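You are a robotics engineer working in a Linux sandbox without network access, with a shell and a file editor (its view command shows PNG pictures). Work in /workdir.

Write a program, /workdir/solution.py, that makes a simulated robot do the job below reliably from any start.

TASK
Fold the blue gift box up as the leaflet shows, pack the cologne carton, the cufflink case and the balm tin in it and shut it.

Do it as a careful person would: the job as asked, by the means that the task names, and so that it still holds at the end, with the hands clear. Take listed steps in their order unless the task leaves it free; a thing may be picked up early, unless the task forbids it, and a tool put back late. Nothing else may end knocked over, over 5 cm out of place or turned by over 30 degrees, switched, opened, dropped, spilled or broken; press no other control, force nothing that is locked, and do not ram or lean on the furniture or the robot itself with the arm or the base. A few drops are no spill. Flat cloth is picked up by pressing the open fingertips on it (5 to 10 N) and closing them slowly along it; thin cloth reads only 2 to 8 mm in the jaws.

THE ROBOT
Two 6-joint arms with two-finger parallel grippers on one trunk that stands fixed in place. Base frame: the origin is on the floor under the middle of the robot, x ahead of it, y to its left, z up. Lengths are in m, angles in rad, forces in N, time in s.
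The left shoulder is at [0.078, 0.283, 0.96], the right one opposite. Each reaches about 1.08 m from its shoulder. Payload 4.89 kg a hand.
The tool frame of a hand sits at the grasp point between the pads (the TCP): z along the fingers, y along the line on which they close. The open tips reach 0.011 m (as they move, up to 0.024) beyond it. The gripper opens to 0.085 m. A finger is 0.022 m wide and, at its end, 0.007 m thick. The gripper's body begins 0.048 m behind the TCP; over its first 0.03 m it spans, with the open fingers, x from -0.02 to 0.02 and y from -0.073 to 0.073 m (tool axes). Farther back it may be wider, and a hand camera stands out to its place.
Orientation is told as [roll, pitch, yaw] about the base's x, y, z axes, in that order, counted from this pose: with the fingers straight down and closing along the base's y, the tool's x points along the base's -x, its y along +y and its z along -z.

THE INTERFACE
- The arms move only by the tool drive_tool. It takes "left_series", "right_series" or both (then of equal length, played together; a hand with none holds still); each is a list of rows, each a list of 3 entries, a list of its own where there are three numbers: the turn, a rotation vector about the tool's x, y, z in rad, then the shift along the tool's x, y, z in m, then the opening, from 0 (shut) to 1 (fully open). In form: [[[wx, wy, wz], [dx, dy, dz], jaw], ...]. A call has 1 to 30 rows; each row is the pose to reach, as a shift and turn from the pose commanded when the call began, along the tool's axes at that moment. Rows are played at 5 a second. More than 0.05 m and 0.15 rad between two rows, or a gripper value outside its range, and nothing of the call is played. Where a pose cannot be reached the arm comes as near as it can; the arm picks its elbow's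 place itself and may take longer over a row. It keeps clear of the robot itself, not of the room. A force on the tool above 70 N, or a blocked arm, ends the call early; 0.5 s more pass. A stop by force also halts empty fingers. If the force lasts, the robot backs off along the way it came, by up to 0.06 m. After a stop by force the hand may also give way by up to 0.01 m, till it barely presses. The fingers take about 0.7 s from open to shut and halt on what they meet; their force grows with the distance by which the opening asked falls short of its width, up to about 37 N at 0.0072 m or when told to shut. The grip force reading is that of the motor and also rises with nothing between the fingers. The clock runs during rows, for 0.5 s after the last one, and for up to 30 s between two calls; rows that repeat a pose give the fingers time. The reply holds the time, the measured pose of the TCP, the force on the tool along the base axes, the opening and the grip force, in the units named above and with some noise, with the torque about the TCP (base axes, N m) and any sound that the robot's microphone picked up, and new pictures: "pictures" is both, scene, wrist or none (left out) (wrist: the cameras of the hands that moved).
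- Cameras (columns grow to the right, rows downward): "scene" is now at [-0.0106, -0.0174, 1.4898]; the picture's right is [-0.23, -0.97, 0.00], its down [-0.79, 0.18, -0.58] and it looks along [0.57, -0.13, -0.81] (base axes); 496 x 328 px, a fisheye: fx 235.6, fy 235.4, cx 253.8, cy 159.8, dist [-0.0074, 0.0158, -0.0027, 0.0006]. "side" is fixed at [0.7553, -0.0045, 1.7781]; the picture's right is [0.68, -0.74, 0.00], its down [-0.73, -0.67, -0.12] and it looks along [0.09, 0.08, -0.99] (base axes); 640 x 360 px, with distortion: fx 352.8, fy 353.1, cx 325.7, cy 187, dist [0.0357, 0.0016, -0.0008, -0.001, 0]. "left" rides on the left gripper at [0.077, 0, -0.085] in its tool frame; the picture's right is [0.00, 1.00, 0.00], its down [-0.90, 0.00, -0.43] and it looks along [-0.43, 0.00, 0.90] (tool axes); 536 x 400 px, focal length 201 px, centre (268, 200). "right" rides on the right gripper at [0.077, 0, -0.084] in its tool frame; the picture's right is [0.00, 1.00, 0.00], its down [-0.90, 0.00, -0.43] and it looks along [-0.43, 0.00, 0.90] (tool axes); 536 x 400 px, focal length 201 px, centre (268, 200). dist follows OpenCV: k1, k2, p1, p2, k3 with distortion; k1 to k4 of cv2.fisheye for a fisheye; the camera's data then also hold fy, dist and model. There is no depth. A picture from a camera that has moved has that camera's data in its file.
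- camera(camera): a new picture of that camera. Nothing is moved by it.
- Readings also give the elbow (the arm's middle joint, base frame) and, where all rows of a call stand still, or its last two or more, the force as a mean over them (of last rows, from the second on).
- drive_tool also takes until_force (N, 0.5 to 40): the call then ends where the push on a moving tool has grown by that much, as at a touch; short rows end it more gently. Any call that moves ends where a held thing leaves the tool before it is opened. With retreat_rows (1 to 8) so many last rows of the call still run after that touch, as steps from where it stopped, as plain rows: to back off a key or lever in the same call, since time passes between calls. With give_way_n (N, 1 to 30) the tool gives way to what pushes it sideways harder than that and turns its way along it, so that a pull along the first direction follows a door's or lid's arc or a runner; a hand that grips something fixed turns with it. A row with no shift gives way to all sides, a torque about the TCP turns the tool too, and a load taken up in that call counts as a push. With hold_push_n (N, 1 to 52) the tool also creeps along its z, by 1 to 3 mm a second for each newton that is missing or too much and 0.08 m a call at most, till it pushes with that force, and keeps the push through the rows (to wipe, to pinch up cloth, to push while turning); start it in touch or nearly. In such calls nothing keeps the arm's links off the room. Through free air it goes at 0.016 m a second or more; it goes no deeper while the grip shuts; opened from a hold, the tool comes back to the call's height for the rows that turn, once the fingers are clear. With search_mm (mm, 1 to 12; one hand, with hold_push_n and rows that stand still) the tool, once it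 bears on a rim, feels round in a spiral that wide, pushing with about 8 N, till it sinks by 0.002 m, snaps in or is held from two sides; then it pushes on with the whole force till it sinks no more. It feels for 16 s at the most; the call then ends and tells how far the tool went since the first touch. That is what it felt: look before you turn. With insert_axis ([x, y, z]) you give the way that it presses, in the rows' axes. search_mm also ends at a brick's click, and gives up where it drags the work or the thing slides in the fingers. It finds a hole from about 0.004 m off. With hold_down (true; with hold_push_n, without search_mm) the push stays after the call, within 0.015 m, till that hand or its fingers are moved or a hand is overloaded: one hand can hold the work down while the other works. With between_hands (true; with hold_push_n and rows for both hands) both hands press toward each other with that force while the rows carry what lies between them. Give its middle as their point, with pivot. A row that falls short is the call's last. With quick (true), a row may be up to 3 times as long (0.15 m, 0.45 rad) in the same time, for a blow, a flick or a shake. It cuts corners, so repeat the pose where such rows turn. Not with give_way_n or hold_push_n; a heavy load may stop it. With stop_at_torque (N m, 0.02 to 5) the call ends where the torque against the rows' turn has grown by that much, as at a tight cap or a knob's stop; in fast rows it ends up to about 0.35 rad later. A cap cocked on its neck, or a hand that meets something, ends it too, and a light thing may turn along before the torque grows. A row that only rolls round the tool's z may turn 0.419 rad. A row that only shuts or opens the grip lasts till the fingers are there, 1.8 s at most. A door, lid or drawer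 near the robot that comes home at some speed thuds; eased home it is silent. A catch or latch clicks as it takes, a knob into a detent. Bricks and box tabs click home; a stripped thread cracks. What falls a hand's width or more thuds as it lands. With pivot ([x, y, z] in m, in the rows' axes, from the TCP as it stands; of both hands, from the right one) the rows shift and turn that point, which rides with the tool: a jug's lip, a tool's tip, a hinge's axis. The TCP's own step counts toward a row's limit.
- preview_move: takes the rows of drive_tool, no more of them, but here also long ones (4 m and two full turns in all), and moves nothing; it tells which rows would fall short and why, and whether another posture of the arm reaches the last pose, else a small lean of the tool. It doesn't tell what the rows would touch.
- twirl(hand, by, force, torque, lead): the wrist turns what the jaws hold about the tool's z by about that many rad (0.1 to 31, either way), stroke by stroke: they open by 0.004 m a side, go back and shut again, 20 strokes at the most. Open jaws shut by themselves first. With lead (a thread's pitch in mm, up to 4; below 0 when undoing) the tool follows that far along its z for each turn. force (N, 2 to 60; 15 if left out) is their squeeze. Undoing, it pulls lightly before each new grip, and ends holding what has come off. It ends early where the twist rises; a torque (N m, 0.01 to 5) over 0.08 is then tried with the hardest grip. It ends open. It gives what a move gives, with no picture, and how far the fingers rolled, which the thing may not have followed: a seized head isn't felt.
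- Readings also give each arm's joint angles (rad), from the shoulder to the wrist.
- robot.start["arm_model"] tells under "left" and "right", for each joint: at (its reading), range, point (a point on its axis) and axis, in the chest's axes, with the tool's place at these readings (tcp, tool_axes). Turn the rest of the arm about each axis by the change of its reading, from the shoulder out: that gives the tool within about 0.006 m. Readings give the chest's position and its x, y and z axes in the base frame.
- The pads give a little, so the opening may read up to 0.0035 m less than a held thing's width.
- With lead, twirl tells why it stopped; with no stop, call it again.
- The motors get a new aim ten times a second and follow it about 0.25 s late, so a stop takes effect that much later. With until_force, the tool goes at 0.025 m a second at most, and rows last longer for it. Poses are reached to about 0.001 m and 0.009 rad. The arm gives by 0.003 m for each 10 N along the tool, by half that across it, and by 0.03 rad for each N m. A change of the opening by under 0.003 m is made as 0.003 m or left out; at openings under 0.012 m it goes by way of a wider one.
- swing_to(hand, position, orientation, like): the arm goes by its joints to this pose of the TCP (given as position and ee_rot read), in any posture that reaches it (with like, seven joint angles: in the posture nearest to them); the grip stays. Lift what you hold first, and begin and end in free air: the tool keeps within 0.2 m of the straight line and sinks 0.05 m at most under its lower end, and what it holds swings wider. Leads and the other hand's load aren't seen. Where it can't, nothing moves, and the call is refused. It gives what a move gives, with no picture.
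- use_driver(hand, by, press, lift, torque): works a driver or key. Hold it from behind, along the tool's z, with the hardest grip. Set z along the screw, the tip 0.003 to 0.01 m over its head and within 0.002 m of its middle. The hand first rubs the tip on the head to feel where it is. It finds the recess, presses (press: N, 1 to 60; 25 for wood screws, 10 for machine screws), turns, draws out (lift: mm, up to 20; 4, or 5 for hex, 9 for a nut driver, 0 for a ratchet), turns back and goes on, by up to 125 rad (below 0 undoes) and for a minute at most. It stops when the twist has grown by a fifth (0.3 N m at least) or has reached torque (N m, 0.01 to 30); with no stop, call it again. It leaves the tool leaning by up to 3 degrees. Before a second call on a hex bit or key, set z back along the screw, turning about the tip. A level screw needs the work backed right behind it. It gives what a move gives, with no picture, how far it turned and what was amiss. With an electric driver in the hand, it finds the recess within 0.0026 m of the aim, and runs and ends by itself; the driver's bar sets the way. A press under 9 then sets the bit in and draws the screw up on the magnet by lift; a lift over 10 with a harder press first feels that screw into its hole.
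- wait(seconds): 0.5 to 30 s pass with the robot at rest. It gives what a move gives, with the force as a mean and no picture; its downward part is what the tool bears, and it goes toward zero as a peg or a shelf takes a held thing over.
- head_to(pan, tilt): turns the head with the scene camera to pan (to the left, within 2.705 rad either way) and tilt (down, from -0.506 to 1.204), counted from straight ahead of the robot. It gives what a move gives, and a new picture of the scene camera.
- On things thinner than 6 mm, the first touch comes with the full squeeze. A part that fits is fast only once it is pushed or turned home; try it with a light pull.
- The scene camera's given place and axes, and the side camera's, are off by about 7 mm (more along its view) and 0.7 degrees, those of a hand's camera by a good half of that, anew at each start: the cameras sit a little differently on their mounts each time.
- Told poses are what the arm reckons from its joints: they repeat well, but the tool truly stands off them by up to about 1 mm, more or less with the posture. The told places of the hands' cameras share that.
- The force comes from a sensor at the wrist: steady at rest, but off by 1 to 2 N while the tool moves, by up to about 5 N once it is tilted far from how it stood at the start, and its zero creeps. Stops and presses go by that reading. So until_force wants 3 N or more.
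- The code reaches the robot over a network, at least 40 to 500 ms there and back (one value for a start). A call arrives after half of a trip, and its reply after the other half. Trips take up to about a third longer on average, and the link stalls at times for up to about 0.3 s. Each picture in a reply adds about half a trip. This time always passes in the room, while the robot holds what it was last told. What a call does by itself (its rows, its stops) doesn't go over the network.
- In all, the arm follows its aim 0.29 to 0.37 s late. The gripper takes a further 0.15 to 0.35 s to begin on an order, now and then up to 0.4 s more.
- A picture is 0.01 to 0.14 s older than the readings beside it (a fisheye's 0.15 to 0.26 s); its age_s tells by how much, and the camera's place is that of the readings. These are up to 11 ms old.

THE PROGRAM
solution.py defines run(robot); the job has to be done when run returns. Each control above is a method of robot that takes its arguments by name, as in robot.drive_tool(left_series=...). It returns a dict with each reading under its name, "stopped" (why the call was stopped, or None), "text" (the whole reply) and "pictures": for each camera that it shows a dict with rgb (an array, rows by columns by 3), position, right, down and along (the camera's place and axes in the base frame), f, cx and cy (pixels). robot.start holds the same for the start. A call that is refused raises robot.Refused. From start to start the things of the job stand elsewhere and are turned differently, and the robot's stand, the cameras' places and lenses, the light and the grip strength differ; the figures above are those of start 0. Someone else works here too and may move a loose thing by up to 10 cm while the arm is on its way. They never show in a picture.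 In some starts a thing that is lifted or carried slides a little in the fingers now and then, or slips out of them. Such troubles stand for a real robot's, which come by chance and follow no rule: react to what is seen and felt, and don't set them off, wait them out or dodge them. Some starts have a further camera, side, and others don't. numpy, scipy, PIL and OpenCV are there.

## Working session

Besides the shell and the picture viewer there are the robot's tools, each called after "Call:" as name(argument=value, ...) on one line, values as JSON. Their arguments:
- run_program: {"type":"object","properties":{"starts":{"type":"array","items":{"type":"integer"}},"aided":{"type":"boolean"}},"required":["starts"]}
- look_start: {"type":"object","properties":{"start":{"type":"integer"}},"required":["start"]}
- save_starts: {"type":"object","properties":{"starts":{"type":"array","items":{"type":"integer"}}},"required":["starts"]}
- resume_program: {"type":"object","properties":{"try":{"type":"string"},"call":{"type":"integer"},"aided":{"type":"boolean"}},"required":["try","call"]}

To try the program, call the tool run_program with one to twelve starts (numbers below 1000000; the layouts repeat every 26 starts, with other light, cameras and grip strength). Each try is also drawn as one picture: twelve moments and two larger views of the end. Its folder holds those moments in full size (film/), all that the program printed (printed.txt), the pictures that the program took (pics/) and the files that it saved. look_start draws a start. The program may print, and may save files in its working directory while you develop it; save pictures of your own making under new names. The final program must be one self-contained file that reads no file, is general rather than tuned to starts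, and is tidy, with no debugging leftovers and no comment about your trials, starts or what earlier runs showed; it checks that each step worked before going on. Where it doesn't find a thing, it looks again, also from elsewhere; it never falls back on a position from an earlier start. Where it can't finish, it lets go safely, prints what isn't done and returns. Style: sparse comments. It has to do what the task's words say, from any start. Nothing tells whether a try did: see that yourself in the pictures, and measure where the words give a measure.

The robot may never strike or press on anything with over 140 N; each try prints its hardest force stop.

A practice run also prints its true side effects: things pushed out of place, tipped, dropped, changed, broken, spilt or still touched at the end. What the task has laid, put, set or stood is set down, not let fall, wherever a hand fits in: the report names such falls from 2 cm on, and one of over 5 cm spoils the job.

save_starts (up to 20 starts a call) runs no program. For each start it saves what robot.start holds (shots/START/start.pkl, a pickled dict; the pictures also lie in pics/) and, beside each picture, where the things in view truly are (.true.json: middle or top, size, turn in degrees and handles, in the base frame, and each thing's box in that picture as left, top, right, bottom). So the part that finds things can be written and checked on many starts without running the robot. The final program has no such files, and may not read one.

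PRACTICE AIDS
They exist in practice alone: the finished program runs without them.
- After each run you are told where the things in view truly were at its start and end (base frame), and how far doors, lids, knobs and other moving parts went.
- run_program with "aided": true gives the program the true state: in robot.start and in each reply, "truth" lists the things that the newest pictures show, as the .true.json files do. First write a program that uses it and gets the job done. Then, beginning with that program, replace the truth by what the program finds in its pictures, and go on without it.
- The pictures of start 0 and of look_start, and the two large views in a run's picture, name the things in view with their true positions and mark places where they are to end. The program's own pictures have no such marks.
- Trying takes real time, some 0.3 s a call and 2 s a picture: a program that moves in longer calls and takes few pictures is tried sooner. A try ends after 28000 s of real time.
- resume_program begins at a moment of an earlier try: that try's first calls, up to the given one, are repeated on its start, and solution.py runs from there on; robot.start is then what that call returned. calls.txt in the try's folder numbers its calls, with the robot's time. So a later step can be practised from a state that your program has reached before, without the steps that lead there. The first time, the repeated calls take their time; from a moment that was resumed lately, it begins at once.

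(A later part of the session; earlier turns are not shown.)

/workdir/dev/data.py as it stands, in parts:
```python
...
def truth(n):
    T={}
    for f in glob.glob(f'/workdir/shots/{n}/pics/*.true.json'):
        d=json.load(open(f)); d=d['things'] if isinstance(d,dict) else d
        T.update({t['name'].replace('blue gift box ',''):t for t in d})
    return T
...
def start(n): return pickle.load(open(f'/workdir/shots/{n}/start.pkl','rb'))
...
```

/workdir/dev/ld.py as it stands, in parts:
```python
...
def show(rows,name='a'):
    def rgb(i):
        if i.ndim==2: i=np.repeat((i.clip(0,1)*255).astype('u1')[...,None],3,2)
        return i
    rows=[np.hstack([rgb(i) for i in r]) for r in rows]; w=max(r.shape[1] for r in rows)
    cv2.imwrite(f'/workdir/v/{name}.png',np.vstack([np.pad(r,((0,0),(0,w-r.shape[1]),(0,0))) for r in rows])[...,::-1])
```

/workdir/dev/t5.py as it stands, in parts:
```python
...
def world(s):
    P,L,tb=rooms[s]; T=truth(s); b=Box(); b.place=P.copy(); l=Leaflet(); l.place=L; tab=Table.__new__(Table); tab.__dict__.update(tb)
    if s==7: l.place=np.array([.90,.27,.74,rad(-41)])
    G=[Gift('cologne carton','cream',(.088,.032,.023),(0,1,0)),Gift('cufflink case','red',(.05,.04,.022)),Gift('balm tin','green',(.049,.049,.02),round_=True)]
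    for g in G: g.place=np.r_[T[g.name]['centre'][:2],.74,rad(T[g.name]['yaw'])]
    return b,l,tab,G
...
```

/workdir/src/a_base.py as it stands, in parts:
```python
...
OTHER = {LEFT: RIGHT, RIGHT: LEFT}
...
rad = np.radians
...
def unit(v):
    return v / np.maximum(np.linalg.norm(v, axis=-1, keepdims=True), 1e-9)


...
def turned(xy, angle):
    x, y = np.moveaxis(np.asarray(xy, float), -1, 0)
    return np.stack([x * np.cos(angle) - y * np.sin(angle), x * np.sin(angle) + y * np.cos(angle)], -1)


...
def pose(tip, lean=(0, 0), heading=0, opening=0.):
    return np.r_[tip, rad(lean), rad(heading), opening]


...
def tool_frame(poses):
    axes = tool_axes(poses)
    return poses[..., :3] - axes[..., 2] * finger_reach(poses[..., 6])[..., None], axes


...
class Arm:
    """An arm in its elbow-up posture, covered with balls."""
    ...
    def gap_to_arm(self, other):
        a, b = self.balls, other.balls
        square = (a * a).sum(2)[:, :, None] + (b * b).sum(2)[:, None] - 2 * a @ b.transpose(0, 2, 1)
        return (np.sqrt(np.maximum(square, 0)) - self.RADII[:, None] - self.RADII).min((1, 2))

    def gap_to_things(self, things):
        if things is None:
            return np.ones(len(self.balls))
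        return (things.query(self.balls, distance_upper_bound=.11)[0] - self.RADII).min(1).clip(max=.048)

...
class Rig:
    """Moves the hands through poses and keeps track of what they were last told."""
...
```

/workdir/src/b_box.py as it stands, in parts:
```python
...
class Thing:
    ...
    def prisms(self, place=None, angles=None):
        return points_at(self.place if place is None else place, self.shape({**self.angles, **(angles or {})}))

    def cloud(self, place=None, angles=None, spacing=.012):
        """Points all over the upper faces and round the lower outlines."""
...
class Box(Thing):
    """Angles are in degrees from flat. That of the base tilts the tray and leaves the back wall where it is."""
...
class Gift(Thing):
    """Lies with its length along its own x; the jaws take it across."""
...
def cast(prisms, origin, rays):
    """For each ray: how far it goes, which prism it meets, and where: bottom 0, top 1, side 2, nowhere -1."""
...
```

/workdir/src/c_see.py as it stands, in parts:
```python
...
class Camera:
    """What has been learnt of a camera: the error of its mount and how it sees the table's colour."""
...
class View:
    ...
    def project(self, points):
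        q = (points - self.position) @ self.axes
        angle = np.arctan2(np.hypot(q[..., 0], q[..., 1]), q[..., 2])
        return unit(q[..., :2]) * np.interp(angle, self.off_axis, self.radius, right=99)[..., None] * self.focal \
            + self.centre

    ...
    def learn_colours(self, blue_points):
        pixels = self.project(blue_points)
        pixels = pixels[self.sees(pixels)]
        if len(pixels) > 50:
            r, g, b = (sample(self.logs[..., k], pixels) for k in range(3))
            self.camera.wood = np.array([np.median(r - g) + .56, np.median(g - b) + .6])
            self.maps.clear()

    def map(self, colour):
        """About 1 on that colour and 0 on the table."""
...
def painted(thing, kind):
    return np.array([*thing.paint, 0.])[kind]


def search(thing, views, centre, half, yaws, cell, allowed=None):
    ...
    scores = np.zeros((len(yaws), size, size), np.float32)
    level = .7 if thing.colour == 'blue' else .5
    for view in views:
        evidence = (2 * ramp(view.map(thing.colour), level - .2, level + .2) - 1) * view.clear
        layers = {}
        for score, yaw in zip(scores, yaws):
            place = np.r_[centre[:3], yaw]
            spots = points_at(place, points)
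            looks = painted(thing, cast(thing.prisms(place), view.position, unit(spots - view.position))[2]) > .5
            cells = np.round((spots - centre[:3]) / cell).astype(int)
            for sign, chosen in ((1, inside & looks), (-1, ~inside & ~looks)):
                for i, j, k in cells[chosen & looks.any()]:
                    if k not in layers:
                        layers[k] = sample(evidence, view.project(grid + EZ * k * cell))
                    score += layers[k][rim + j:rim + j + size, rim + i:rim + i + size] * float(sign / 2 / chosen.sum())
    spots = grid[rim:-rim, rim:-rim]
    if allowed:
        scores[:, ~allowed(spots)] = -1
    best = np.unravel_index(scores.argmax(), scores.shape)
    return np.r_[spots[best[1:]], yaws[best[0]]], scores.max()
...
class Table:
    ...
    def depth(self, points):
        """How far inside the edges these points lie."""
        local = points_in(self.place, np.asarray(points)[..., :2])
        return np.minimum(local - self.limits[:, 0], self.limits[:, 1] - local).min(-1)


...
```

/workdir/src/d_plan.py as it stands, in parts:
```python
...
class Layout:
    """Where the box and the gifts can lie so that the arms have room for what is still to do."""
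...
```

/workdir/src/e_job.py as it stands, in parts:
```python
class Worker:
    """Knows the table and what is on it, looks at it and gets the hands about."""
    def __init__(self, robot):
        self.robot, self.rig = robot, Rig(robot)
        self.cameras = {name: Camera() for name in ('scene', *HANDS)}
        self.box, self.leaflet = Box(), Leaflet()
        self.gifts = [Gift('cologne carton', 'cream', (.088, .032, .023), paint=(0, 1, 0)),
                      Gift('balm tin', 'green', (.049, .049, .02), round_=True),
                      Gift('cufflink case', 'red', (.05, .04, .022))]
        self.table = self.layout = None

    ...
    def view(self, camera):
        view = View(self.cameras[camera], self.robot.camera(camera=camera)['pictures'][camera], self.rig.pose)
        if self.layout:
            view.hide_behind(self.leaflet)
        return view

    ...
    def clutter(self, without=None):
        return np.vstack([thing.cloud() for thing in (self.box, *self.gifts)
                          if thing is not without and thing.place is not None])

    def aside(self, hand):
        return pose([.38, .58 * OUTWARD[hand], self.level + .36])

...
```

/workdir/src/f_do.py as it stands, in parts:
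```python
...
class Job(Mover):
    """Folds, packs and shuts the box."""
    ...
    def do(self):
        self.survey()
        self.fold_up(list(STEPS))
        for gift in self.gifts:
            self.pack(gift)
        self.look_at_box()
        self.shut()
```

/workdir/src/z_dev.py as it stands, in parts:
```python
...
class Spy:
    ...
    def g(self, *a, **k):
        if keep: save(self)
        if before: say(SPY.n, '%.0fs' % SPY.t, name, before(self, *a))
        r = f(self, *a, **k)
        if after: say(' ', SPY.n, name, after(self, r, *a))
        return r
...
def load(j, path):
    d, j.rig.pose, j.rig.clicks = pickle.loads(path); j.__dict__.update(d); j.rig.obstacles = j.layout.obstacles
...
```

View /workdir/start0/pics/000_side.png

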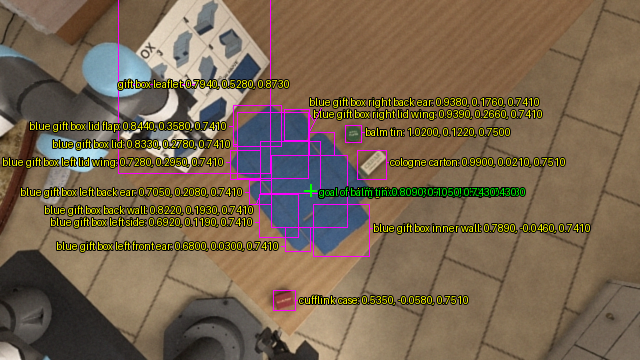

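Call:
run_program(starts=[0], aided=true)

```text
start 0: the program ran to its end; ended at 74 s after 26 calls; force stops 0; side effects: none; picture: runs/029_start0/film.png
truly, at the start (base frame, m): blue gift box middle [0.809, 0.103, 0.741], turned -8.0 degrees; cologne carton middle [0.99, 0.021, 0.751], turned -3.0 degrees; blue gift box inside top [0.809, 0.105, 0.743], turned -8.0 degrees; cufflink case middle [0.535, -0.058, 0.751], turned -31.0 degrees; balm tin middle [1.02, 0.122, 0.75], turned 142.0 degrees; gift box leaflet middle [0.794, 0.528, 0.873], turned 8.0 degrees; blue gift box left lid wing middle [0.728, 0.295, 0.741], turned to 0.0 degrees (shut 90.0, open 0.0); blue gift box lid flap middle [0.844, 0.358, 0.741], turned to -0.0 degrees (shut 90.0, open 0.0); blue gift box lid middle [0.833, 0.278, 0.741], turned to -0.0 degrees (shut 90.0, open 0.0); blue gift box left back ear middle [0.705, 0.208, 0.741], turned to 0.0 degrees (shut 90.0, open 0.0); blue gift box back wall middle [0.822, 0.193, 0.741], turned to -0.0 degrees (shut 90.0, open 0.0); blue gift box right lid wing middle [0.939, 0.266, 0.741], turned to 0.0 degrees (shut 90.0, open 0.0); blue gift box left side middle [0.692, 0.119, 0.741], turned to -0.0 degrees (shut 90.0, open 0.0); blue gift box right back ear middle [0.938, 0.176, 0.741], turned to 0.0 degrees (shut 90.0, open 0.0); blue gift box left front ear middle [0.68, 0.03, 0.741], turned to -0.0 degrees (shut 90.0, open 0.0); blue gift box inner wall middle [0.789, -0.046, 0.741], turned to -0.0 degrees (shut 90.0, open 0.0)
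truly, at the end (base frame, m): blue gift box middle [0.809, 0.103, 0.742], turned -8.0 degrees; cologne carton middle [0.99, 0.021, 0.751], turned -3.0 degrees; blue gift box inside top [0.809, 0.105, 0.743], turned -8.0 degrees; cufflink case middle [0.535, -0.058, 0.751], turned -31.0 degrees; balm tin middle [1.02, 0.122, 0.75], turned 142.0 degrees; blue gift box right side middle [0.926, 0.087, 0.742], turned to 0.0 degrees (shut 90.0, open 0.0); blue gift box right front ear middle [0.914, -0.002, 0.742], turned to 0.0 degrees (shut 90.0, open 0.0); blue gift box right back ear middle [0.938, 0.176, 0.742], turned to 0.0 degrees (shut 90.0, open 0.0); blue gift box front wall middle [0.797, 0.013, 0.742], turned to 0.0 degrees (shut 90.0, open 0.0); blue gift box wall top middle [0.793, -0.017, 0.742], turned to -0.0 degrees (shut 90.0, open 0.0); blue gift box inner wall middle [0.789, -0.046, 0.742], turned to 0.0 degrees (shut 90.0, open 0.0); blue gift box back wall middle [0.822, 0.193, 0.742], turned to -0.0 degrees (shut 90.0, open 0.0); blue gift box right lid wing middle [0.939, 0.266, 0.741], turned to 0.0 degrees (shut 90.0, open 0.0); blue gift box lid middle [0.833, 0.278, 0.741], turned to 0.0 degrees (shut 90.0, open 0.0); blue gift box left side middle [0.692, 0.119, 0.742], turned to 0.0 degrees (shut 90.0, open 0.0); blue gift box left front ear middle [0.68, 0.03, 0.742], turned to 0.0 degrees (shut 90.0, open 0.0)
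truly, parts that move: blue gift box left lid wing turns from 90 (shut) to 0 (open) degrees: 0 at the start, 0 to 0 on the way, 0 at the end; blue gift box lid flap turns from 90 (shut) to 0 (open) degrees: -0 at the start, -0 to -0 on the way, -0 at the end; blue gift box lid turns from 90 (shut) to 0 (open) degrees: -0 at the start, -0 to -0 on the way, 0 at the end; blue gift box left back ear turns from 90 (shut) to 0 (open) degrees: 0 at the start, 0 to 0 on the way, 0 at the end; blue gift box back wall turns from 90 (shut) to 0 (open) degrees: -0 at the start, -0 to -0 on the way, -0 at the end; blue gift box right lid wing turns from 90 (shut) to 0 (open) degrees: 0 at the start, 0 to 0 on the way, 0 at the end; blue gift box left side turns from 90 (shut) to 0 (open) degrees: -0 at the start, -0 to -0 on the way, 0 at the end; blue gift box right back ear turns from 90 (shut) to 0 (open) degrees: 0 at the start, 0 to 0 on the way, 0 at the end
FAILED Trouble('the cologne carton cannot be brought within reach')
```

```bash
cd /workdir; dev/lg; ls runs/029_start0; cat dev/ld.py; cat dev/t5.py
```

```text
== /workdir/runs/029_start0
  24 survey z0.7396 0.809 0.103 352 | leaflet [81.5 43.7  0.   8.1] | col [990  21 740  -3] bal [1020  123  740  -10] cuf [532 -60 740 143]
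24 67s park cologne carton
  26 look_at col [982  21 740  -3] err(8.5 -0.2 0 t0)
26 74s drag_gift cologne carton
FAILED at 26 (steps[index:], .022 if name == ('side', -1) else .005)
    ~~~~~~~~~~~~~~^^^^^^^^^^^^^^^^^^^^^^^^^^^^^^^^^^^^^^^^^^^^^^^^^^^^^^^
  File "solution.py", line 1378, in make_room
    self.park(blocking[0], np.vstack([*at_places(route, layout.footprint([])),
    ~~~~~~~~~^^^^^^^^^^^^^^^^^^^^^^^^^^^^^^^^^^^^^^^^^^^^^^^^^^^^^^^^^^^^^^^^^
                                      *at_places(route[-1:], footprint)]))
                                      ^^^^^^^^^^^^^^^^^^^^^^^^^^^^^^^^^^^^
  File "solution.py", line 1646, in g
    r = f(self, *a, **k)
  File "solution.py", line 1337, in park
    self.drag_gift(gift, taken)
    ~~~~~~~~~~~~~~^^^^^^^^^^^^^
  File "solution.py", line 1646, in g
    r = f(self, *a, **k)
  File "solution.py", line 1273, in drag_gift
    raise Trouble(f'the {gift.name} cannot be brought within reach')
<run_path>.Trouble: the cologne carton cannot be brought within reach

end 26 74s real 72 cpu 13
calls.txt
film
film.png
log.txt
pics
printed.txt
raw.txt
solution.py
view006.pkl
view008.pkl
view010.pkl
view013.pkl
view015.pkl
view026.pkl
import sys,time,os; sys.path.insert(0,'/workdir/dev')
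from data import *
for f in sorted(os.listdir('/workdir/src')):
    if f[0] in 'abcdef' and f.endswith('.py'): exec(compile(open('/workdir/src/'+f).read(),f,'exec'))
np.set_printoptions(precision=1,suppress=True,linewidth=200)
def survey(s):
    f=sorted(glob.glob(f'/workdir/runs/*_start{s}/views.pkl'))[-1]
    cams={k:Camera() for k in('scene','left','right')}
    return [View(cams[n],p,q) for n,p,q in pickle.load(open(f,'rb'))]
def show(rows,name='a'):
    def rgb(i):
        if i.ndim==2: i=np.repeat((i.clip(0,1)*255).astype('u1')[...,None],3,2)
        return i
    rows=[np.hstack([rgb(i) for i in r]) for r in rows]; w=max(r.shape[1] for r in rows)
    cv2.imwrite(f'/workdir/v/{name}.png',np.vstack([np.pad(r,((0,0),(0,w-r.shape[1]),(0,0))) for r in rows])[...,::-1])
exec(open('/workdir/dev/ld.py').read())
rooms=pickle.load(open('/workdir/dev/rooms.pkl','rb')); ims=[]
def world(s):
    P,L,tb=rooms[s]; T=truth(s); b=Box(); b.place=P.copy(); l=Leaflet(); l.place=L; tab=Table.__new__(Table); tab.__dict__.update(tb)
    if s==7: l.place=np.array([.90,.27,.74,rad(-41)])
    G=[Gift('cologne carton','cream',(.088,.032,.023),(0,1,0)),Gift('cufflink case','red',(.05,.04,.022)),Gift('balm tin','green',(.049,.049,.02),round_=True)]
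    for g in G: g.place=np.r_[T[g.name]['centre'][:2],.74,rad(T[g.name]['yaw'])]
    return b,l,tab,G
if __name__=='__main__':
  for s in range(26):
    b,l,tab,G=world(s); lay=Layout(tab,l,b); t=time.time(); m0=lay.margins(b.place[None],list(STEPS),-1)[0]
    p=lay.best_place(list(STEPS),G); m=lay.margins(p[None],list(STEPS))[0]
    try: R=lay.route(p,G)
    except Trouble: R=p[None]; print('NO ROUTE')
    blk=[g.name[1] for g in G if lay.in_the_way(g,R,lay.footprint([])).any() or lay.in_the_way(g,p[None],lay.footprint(STEPS))[0]]
    print(s,int(m0*1e3),int(m*1e3),(p*[100,100,0,57.3]).astype(int)[[0,1,3]],'turn',int(np.degrees(wrap(p[3]-b.place[3]))),blk,round(time.time()-t))
    v=View(Camera(),start(s)['pictures']['scene'],{h:pose([.4,.4*OUTWARD[h],1.1]) for h in HANDS})
    Gd=grid_about(np.array([.7,0,.74]),.6,.005)[::-1,::-1].transpose(1,0,2); im=cv2.remap(v.picture['rgb'],v.project(Gd).astype('f'),None,1)
    px=lambda p:(int((.6-p[1])/.005),int((1.3-p[0])/.005))
    for q in l.cloud(spacing=.04): cv2.circle(im,px(q),0,(255,0,255))
    for q in b.prisms(p): cv2.polylines(im,[np.array([px(k) for k in q[0]])],True,(255,255,0))
    cv2.putText(im,str(s),(5,20),0,.7,(255,0,0),2); ims.append(im)
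  show([ims[i:i+7] for i in range(0,26,7)])
```

```bash
cd /workdir; cat >> dev/ld.py <<'E'
def rview(run,n,cams=None):
    f=glob.glob(f'/workdir/runs/{run:03d}_*/view{n:03d}.pkl')[0]
    cam,pic,poses,place,angles,T=pickle.load(open(f,'rb'))
    v=View(cams[cam] if cams else Camera(),pic,poses); v.place,v.angles,v.T,v.name=place,angles,T,cam
    return v
def rstate(run,n):
    import types
    m=sys.modules['<run_path>']=types.ModuleType('<run_path>')
    for c in (Box,Gift,Leaflet,Camera,Table,Layout): setattr(m,c.__name__,c)
    return pickle.load(open(glob.glob(f'/workdir/runs/{run:03d}_*/state{n:03d}.pkl')[0],'rb'))
def draw(v,things,k=1,crop=None,base=None):
    im=v.picture['rgb'].copy() if base is None else np.repeat((base.clip(0,1)*255).astype('u1')[...,None],3,2)
    im=cv2.resize(im,None,fx=k,fy=k,interpolation=cv2.INTER_CUBIC)
    for t in things:
        for q in t.prisms():
            for ring in q[1:] if len(t.own)>1 else q:
                cv2.polylines(im,[((v.project(ring)+.5)*k*8-4).astype(np.int32)],True,(255,255,0),1,cv2.LINE_AA,3)
    if crop is not None:
        c=(v.project(crop[0])*k).astype(int); r=crop[1]*k; im=np.pad(im,((r,r),(r,r),(0,0)))[max(0,c[1]):max(0,c[1])+2*r,max(0,c[0]):max(0,c[0])+2*r]
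    return im
E
cat > dev/a.py <<'E'
exec(open('/workdir/dev/ld.py').read())
v=rview(29,26); g=Gift('cologne carton','cream',(.088,.032,.023),(0,1,0)); g.place=np.array([.982,.021,.74,rad(-3)])
b=Box(); b.place=v.place; v.learn_colours(b.cloud())
show([[v.picture['rgb']],[draw(v,[g],3,(g.place[:3],80)),draw(v,[],3,(g.place[:3],80),v.map('cream'))]])
E
python3 dev/a.py
```

```text
(no output)
```

View /workdir/v/a.png

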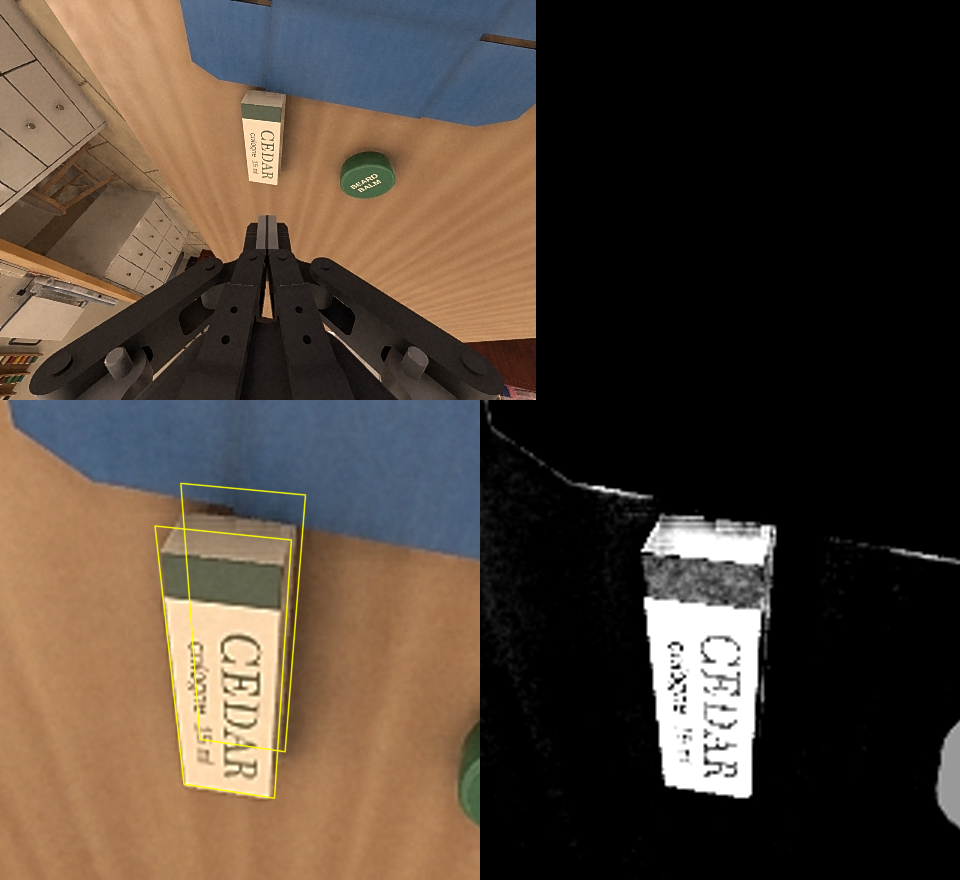

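```bash
cd /workdir; python3 - <<'E'
p='src/c_see.py'; s=open(p).read()
s=s.replace("""            looks = painted(thing, cast(thing.prisms(place), view.position, unit(spots - view.position))[2]) > .5
""","""            looks = painted(thing, cast(thing.prisms(place), view.position, unit(spots - view.position))[2])
""").replace("((1, inside & looks), (-1, ~inside & ~looks))","((1, inside & (looks == 1)), (-1, ~inside & (looks == 0)))").replace("cells[chosen & looks.any()]","cells[chosen & (looks == 1).any()]")
open(p,'w').write(s)
p='src/e_job.py'; s=open(p).read()
s=s.replace("paint=(0, 1, 0)","paint=(0, 1, .5)")
open(p,'w').write(s)
E
cat > dev/fake.py <<'E'
"""kinematic dry run: python3 dev/fake.py starts..."""
exec(open('/workdir/dev/t5.py').read().split("if __name__")[0])
import traceback
EV=[]
class FR:
    class Refused(Exception): pass
    def __init__(s,n): s.start=start(n)
    def wait(s,seconds): ST['t']+=seconds; return s.start
    def head_to(s,**k): return s.start
ST={}
def play(self,hand,rows,pictures=None,**o):
    ST['t']+=.2*len(rows)+1; ST['n']+=1+len(rows)//31
    a=Arm(hand,rows); ST['leaf']=min(ST['leaf'],a.gap_to_things(self.obstacles).min()); ST['arm']=min(ST['arm'],a.gap_to_arm(Arm(OTHER[hand],self.pose[OTHER[hand]])).min()); ST['slack']=min(ST['slack'],a.slack.min())
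    d=np.diff(np.vstack([self.pose[hand],rows]),axis=0); t,ax=tool_frame(np.vstack([self.pose[hand],rows]))
    assert np.linalg.norm(np.diff(t,axis=0),axis=1).max()<.05 and Rotation.from_matrix(ax[:-1].transpose(0,2,1)@ax[1:]).magnitude().max()<.15,'rows'
    self.pose[hand]=rows[-1].copy(); return True
Rig.play=play
_m=Rig.measured
Rig.measured=lambda s,h,o=None: s.pose[h].copy() if h in s.pose else _m(s,h,o)
def feel(s,h,way,f,lim,free=None):
    if f==28: s.clicks+=2
    ST['F']=way*0; return f
Rig.feel=feel
Rig.width=lambda s,h: (.0094 if s.pose[h][6]<.001 else s.pose[h][6]+.001) if h in s.pose else .085
Worker.view=lambda s,c: (ST.__setitem__('p',ST['p']+1))
Worker.locate=lambda s,g,*a: True
Worker.box_in_place=lambda s,*a: True
Worker.in_hand=lambda s,*a: np.zeros(3)
def fit(*a,**k): return 1.
REST={'front':42,'base':46,'flap':54,'back':46,'lid':92}
def scan(box,views,p): box.angles[p]=REST.get(p,86 if p[0]=='side' else 96)
_le=Job.lift_edge
def le(s,*a): _le(s,*a); return True
Job.lift_edge=le
def tr(cls,name,f):
    g=getattr(cls,name)
    def h(s,*a,**k):
        EV.append(f(s,*a)); return g(s,*a,**k)
    setattr(cls,name,h)
tr(Mover,'drag_gift',lambda s,g,*a:'drag-'+g.name[1]); tr(Mover,'carry',lambda s,g,h,a,*b:'carry-'+g.name[1]+h[0]+('%d'%np.degrees(np.hypot(*a[3:5])) if a[3:5].any() else ''))
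tr(Mover,'slide_box',lambda s,r:'slide'); tr(Job,'lock_front',lambda s:'LOCK');tr(Job,'lower_tray',lambda s:'TRAY'); tr(Job,'shut',lambda s:'SHUT')
def dry(n,seed=0):
    ST.update(t=0,n=0,p=0,leaf=1,arm=1,slack=1); EV.clear(); t0=time.time()
    j=Job(FR(n)); j.box,j.leaflet,j.table,G=world(n); 
    for g in j.gifts: g.place=[k for k in G if k.name==g.name][0].place
    if seed:
        r=np.random.default_rng(seed*100+n); g=j.gifts[r.integers(3)]
        for _ in range(99):
            p=g.place+np.r_[turned([r.uniform(.04,.1),0],r.uniform(0,7)),0,r.uniform(-.5,.5)]
            if j.table.depth(p[:2])>.04 and cKDTree(np.vstack([j.clutter(g),j.leaflet.cloud()])[:,:2]).query(g.cloud(p)[:,:2])[0].min()>.015: g.place=p; break
    j.layout=Layout(j.table,j.leaflet,j.box); j.rig.obstacles=j.layout.obstacles
    for h in HANDS: j.rig.pose[h]=j.aside(h)
    j.survey=lambda: None
    try: j.do(); res='ok'
    except Trouble as e: res='TROUBLE %s @%s'%(e,[f.name for f in traceback.extract_tb(e.__traceback__) if len(f.name)>2][2:])
    print(n,res,' '.join(EV),'| %ds %dc %dp leaf%.0f arm%.0f sl%.0f cpu%.0f'%(ST['t'],ST['n'],ST['p'],ST['leaf']*1e3,ST['arm']*1e3,ST['slack']*1e3,time.time()-t0),flush=True)
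    return j
if __name__=='__main__':
    for a in sys.argv[1:] or range(26): dry(int(a)%26,int(a)//26)
E
export OMP_NUM_THREADS=1 OPENBLAS_NUM_THREADS=1; (timeout 550 python3 dev/fake.py $(seq 0 12) > /tmp/f1 2>&1 &  timeout 550 python3 dev/fake.py $(seq 13 25) > /tmp/f2 2>&1; wait); cat /tmp/f1 /tmp/f2 | cut -c1-260
```

```text
0 TROUBLE the cologne carton cannot be brought within reach @['make_room', 'park', 'drag_gift'] drag-o | 6s 1c 1p leaf48 arm291 sl33 cpu2
1 ok slide LOCK TRAY drag-o carry-ol drag-a carry-al carry-ul SHUT | 835s 244c 40p leaf48 arm5 sl10 cpu7
2 ok carry-ul slide LOCK TRAY drag-o carry-or drag-a carry-al carry-ul SHUT | 857s 250c 42p leaf25 arm5 sl7 cpu8
3 ok slide LOCK TRAY carry-or carry-al carry-ul SHUT | 787s 232c 38p leaf28 arm5 sl20 cpu6
4 TROUBLE the balm tin cannot be brought within reach @['drag_gift'] carry-ul slide LOCK TRAY drag-o carry-ol drag-a | 715s 211c 34p leaf26 arm13 sl3 cpu18
5 ok carry-ul LOCK TRAY carry-ol carry-ar carry-ul SHUT | 814s 237c 38p leaf38 arm5 sl16 cpu6
6 ok carry-ul slide LOCK TRAY drag-o carry-or drag-a carry-al carry-ul SHUT | 865s 252c 42p leaf48 arm5 sl14 cpu9
7 ok LOCK TRAY carry-or carry-al carry-ul SHUT | 785s 228c 36p leaf34 arm5 sl12 cpu5
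8 ok carry-ul slide LOCK TRAY drag-o carry-ol carry-al carry-ul SHUT | 839s 246c 41p leaf41 arm5 sl12 cpu9
9 TROUBLE the cologne carton cannot be brought within reach @['drag_gift'] slide LOCK TRAY drag-o | 632s 186c 29p leaf46 arm10 sl26 cpu10
10 ok slide LOCK TRAY drag-o carry-or carry-al carry-ul SHUT | 821s 238c 39p leaf40 arm5 sl-11 cpu6
11 ok slide LOCK TRAY carry-or carry-al carry-ul SHUT | 802s 234c 38p leaf27 arm5 sl6 cpu7
12 ok LOCK TRAY drag-o carry-ol drag-a carry-ar carry-ul SHUT | 834s 239c 38p leaf48 arm5 sl1 cpu5
13 ok slide LOCK TRAY carry-ol carry-ar carry-ul SHUT | 820s 236c 38p leaf25 arm5 sl-1 cpu7
14 ok carry-ul slide LOCK TRAY drag-o carry-ol drag-a carry-al carry-ul SHUT | 856s 251c 42p leaf44 arm5 sl-1 cpu8
15 ok LOCK TRAY carry-ol drag-a carry-ar carry-ul SHUT | 804s 233c 37p leaf46 arm5 sl14 cpu5
16 ok carry-ul slide LOCK TRAY drag-o carry-ol drag-a carry-al carry-ul SHUT | 855s 251c 42p leaf38 arm5 sl-1 cpu8
17 ok LOCK TRAY drag-o carry-ol drag-a carry-ar carry-ul SHUT | 820s 238c 38p leaf48 arm5 sl12 cpu5
18 ok carry-ul slide LOCK TRAY drag-o carry-ol drag-a carry-al carry-ul SHUT | 858s 251c 42p leaf48 arm5 sl1 cpu8
19 TROUBLE the cufflink case cannot be brought within reach @['make_room', 'park', 'drag_gift'] drag-u | 5s 1c 1p leaf48 arm291 sl125 cpu3
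20 TROUBLE the cologne carton cannot be brought within reach @['drag_gift'] carry-ul slide LOCK TRAY drag-o | 660s 195c 31p leaf48 arm11 sl18 cpu14
21 TROUBLE the right arm has no room for its move @['follow', 'must', 'move'] LOCK TRAY drag-o carry-or drag-a carry-ar carry-ur SHUT | 770s 228c 36p leaf31 arm11 sl1 cpu5
22 ok carry-ul slide LOCK TRAY carry-or carry-ar carry-ul SHUT | 851s 246c 40p leaf42 arm5 sl18 cpu9
23 ok LOCK TRAY carry-or carry-al carry-ul SHUT | 774s 226c 36p leaf48 arm5 sl18 cpu5
24 ok slide LOCK TRAY carry-ol carry-ar carry-ul SHUT | 804s 234c 38p leaf48 arm5 sl8 cpu7
25 ok slide LOCK TRAY drag-o carry-ol carry-ar carry-ul SHUT | 840s 241c 39p leaf47 arm5 sl-7 cpu7
```

```bash
cd /workdir; src/mk; cat > dev/a.py <<'E'
exec(open('/workdir/dev/ld.py').read())
print({(k,tuple(t['size'])) for s in range(26) for k,t in truth(s).items() if 'box' not in k})
E
python3 dev/a.py
```

```text
Traceback (most recent call last):
  File "/workdir/dev/a.py", line 2, in <module>
    print({(k,tuple(t['size'])) for s in range(26) for k,t in truth(s).items() if 'box' not in k})
                    ~^^^^^^^^
KeyError: 'size'
```

Call:
run_program(starts=[1], aided=true)

```text
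start 1: the program ran to its end; ended at 80 s after 30 calls; force stops 0; side effects: none; picture: runs/030_start1/film.png
truly, at the start (base frame, m): blue gift box middle [0.675, 0.152, 0.741], turned -31.0 degrees; cologne carton middle [0.927, 0.121, 0.751], turned -1.0 degrees; blue gift box inside top [0.675, 0.153, 0.743], turned -31.0 degrees; cufflink case middle [0.482, -0.022, 0.751], turned -19.0 degrees; balm tin middle [0.948, -0.002, 0.75], turned 34.0 degrees; blue gift box inner wall middle [0.598, 0.023, 0.741], turned to -0.0 degrees (shut 90.0, open 0.0); blue gift box wall top middle [0.613, 0.048, 0.741], turned to -0.0 degrees (shut 90.0, open 0.0); blue gift box left back ear middle [0.619, 0.289, 0.741], turned to 0.0 degrees (shut 90.0, open 0.0); blue gift box left side middle [0.573, 0.212, 0.741], turned to -0.0 degrees (shut 90.0, open 0.0); blue gift box right front ear middle [0.73, 0.014, 0.741], turned to -0.0 degrees (shut 90.0, open 0.0); blue gift box front wall middle [0.628, 0.074, 0.741], turned to -0.0 degrees (shut 90.0, open 0.0); blue gift box left lid wing middle [0.675, 0.36, 0.741], turned to 0.0 degrees (shut 90.0, open 0.0); blue gift box left front ear middle [0.527, 0.135, 0.741], turned to -0.0 degrees (shut 90.0, open 0.0); blue gift box back wall middle [0.721, 0.23, 0.741], turned to -0.0 degrees (shut 90.0, open 0.0); blue gift box lid middle [0.765, 0.303, 0.741], turned to -0.0 degrees (shut 90.0, open 0.0); blue gift box right side middle [0.776, 0.091, 0.741], turned to -0.0 degrees (shut 90.0, open 0.0)
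truly, at the end (base frame, m): blue gift box middle [0.658, 0.135, 0.742], turned -30.0 degrees; cologne carton middle [0.927, 0.121, 0.751], turned -1.0 degrees; blue gift box inside top [0.659, 0.136, 0.743], turned -30.0 degrees; cufflink case middle [0.482, -0.022, 0.751], turned -19.0 degrees; balm tin middle [0.948, -0.002, 0.75], turned 34.0 degrees; blue gift box left side middle [0.556, 0.195, 0.742], turned to 0.0 degrees (shut 90.0, open 0.0); blue gift box left front ear middle [0.511, 0.117, 0.742], turned to 0.0 degrees (shut 90.0, open 0.0); blue gift box left back ear middle [0.602, 0.272, 0.742], turned to 0.0 degrees (shut 90.0, open 0.0); blue gift box front wall middle [0.612, 0.056, 0.742], turned to 0.0 degrees (shut 90.0, open 0.0); blue gift box back wall middle [0.704, 0.213, 0.742], turned to -0.0 degrees (shut 90.0, open 0.0); blue gift box wall top middle [0.597, 0.031, 0.742], turned to -0.0 degrees (shut 90.0, open 0.0); blue gift box left lid wing middle [0.657, 0.343, 0.742], turned to 0.0 degrees (shut 90.0, open 0.0); blue gift box inner wall middle [0.582, 0.005, 0.742], turned to -0.0 degrees (shut 90.0, open 0.0); blue gift box lid middle [0.747, 0.287, 0.741], turned to 0.0 degrees (shut 90.0, open 0.0); blue gift box right side middle [0.76, 0.075, 0.742], turned to 0.0 degrees (shut 90.0, open 0.0); blue gift box right front ear middle [0.714, -0.003, 0.742], turned to 0.0 degrees (shut 90.0, open 0.0)
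truly, parts that move: blue gift box inner wall turns from 90 (shut) to 0 (open) degrees: -0 at the start, -0 to -0 on the way, -0 at the end; blue gift box wall top turns from 90 (shut) to 0 (open) degrees: -0 at the start, -0 to -0 on the way, -0 at the end; blue gift box left back ear turns from 90 (shut) to 0 (open) degrees: 0 at the start, 0 to 0 on the way, 0 at the end; blue gift box left side turns from 90 (shut) to 0 (open) degrees: -0 at the start, -0 to -0 on the way, 0 at the end; blue gift box right front ear turns from 90 (shut) to 0 (open) degrees: -0 at the start, -0 to -0 on the way, 0 at the end; blue gift box front wall turns from 90 (shut) to 0 (open) degrees: -0 at the start, -0 to -0 on the way, 0 at the end; blue gift box left lid wing turns from 90 (shut) to 0 (open) degrees: 0 at the start, 0 to 0 on the way, 0 at the end; blue gift box left front ear turns from 90 (shut) to 0 (open) degrees: -0 at the start, -0 to -0 on the way, 0 at the end
FAILED Trouble('the left hand was held up on its way')
```

```bash
cd /workdir; dev/lg
```

```text
== /workdir/runs/030_start1
  23 survey z0.7394 0.675 0.152 330 | leaflet [ 81.3  51.2   0.  359.1] | col [930 121 739   0] bal [950   0 739  37] cuf [482 -24 739 162]
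23 62s slide_box [654.9 132.2   0.  329.5]
   !! 30 ['stopped in row 3 (left hand): the held thing left the tool; the commanded pose is now the measured one']
FAILED at 30 ~~^^
  File "solution.py", line 1587, in do
    self.fold_up(list(STEPS))
    ~~~~~~~~~~~~^^^^^^^^^^^^^
  File "solution.py", line 1577, in fold_up
    self.make_room(steps[index:], .022 if name == ('side', -1) else .005)
    ~~~~~~~~~~~~~~^^^^^^^^^^^^^^^^^^^^^^^^^^^^^^^^^^^^^^^^^^^^^^^^^^^^^^^
  File "solution.py", line 1381, in make_room
    self.slide_box(route)
    ~~~~~~~~~~~~~~^^^^^^^
  File "solution.py", line 1646, in g
    r = f(self, *a, **k)
  File "solution.py", line 1359, in slide_box
    self.drag(hand, path, 14)
    ~~~~~~~~~^^^^^^^^^^^^^^^^
  File "solution.py", line 1252, in drag
    rig.must(hand, shifted(rig.measured(hand), EZ * .03), pace=.015)
    ~~~~~~~~^^^^^^^^^^^^^^^^^^^^^^^^^^^^^^^^^^^^^^^^^^^^^^^^^^^^^^^^
  File "solution.py", line 229, in must
    raise Trouble(f'the {hand} hand was held up on its way')
<run_path>.Trouble: the left hand was held up on its way

end 30 80s real 77 cpu 9
```

```bash
cd /workdir; cat > dev/a.py <<'E'
exec(open('/workdir/dev/ld.py').read())
print(truth(0)['cologne carton'])
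print({(k,tuple((a,str(b)) for a,b in t.items() if a in('extent','half','dims','size','box_size'))) for s in range(26) for k,t in truth(s).items() if 'box' not in k})
print({(k,t['tilt'],t['centre'][2]) for s in range(26) for k,t in truth(s).items() if 'box' not in k})
E
python3 dev/a.py; cat runs/030_start1/raw.txt | tail -8; tail -5 runs/030_start1/calls.txt | cut -c1-300
```

```text
{'name': 'cologne carton', 'centre': [0.99, 0.021, 0.751], 'size': [0.088, 0.032, 0.023], 'yaw': -3.0, 'tilt': 0, 'foot_top_z': [0.74, 0.763], 'box': [100, 254, 129, 286]}
{('front wall', ()), ('right front ear', ()), ('right side', ()), ('cologne carton', (('size', '[0.088, 0.032, 0.023]'),)), ('cufflink case', (('size', '[0.05, 0.04, 0.022]'),)), ('right lid wing', ()), ('right back ear', ()), ('left back ear', ()), ('inner wall', ()), ('lid', ()), ('balm tin', (('size', '[0.049, 0.049, 0.02]'),)), ('lid flap', ()), ('back wall', ()), ('left side', ()), ('left front ear', ()), ('wall top', ()), ('left lid wing', ()), ('inside', (('size', '[0.156, 0.091]'),))}
23 d l [-1.  -0.4 20.3] [-0.3 -0.5 -0.3] w0.0/30 [ 115.8 -781.1  365.4] [ 0.1  0.6 -0.3] w0.0/34
24 d l [-118.7   -0.9    7. ] [-0.2 -0.5  0.4] w70.0/0 [ 117.  -780.9  365.4] [ 0.5  1.2 -0.4] w0.0/33
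25 d l [-118.8   -0.8    7.2] [-0.2 -0.2  0.1] w70.0/0 [ 117.1 -780.8  365.4] [ 0.2  1.3 -0.2] w0.0/33
26 d l [-118.8   -0.9    3.9] [-0.9 -0.9  2.9] w70.0/0 [ 117.  -780.8  365.4] [-0.   0.8 -0.6] w0.0/34
27 d l [-118.8   -0.7    3.7] [-2.2 -0.4 10.5] w70.8/3 [ 116.8 -780.9  365.4] [ 0.4  0.8 -0.2] w0.0/34
28 d l [-118.8   -0.3    3.6] [-3.1 -0.6 13.1] w71.1/4 [ 116.8 -780.9  365.4] [ 0.6  0.8 -0.1] w0.0/34
29 d l [-124.   -25.8    3.5] [ 1.   4.1 11.1] w71.1/4 [ 116.9 -780.9  365.4] [ 0.6  1.2 -0.4] w0.0/34
30 d l [-125.   -26.4   27.3] [ 0.3 -0.4 -0.4] w70.0/0 [ 117.  -780.8  365.3] [ 0.9  1.1 -0.6] w0.0/34
26 70.7 s drive_tool
27 72.0 s drive_tool
28 73.3 s drive_tool
29 79.0 s drive_tool
30 80.1 s drive_toolTraceback (most recent call last):
  File "/workdir/dev/a.py", line 4, in <module>
    print({(k,t['tilt'],t['centre'][2]) for s in range(26) for k,t in truth(s).items() if 'box' not in k})
              ~^^^^^^^^
KeyError: 'tilt'
```

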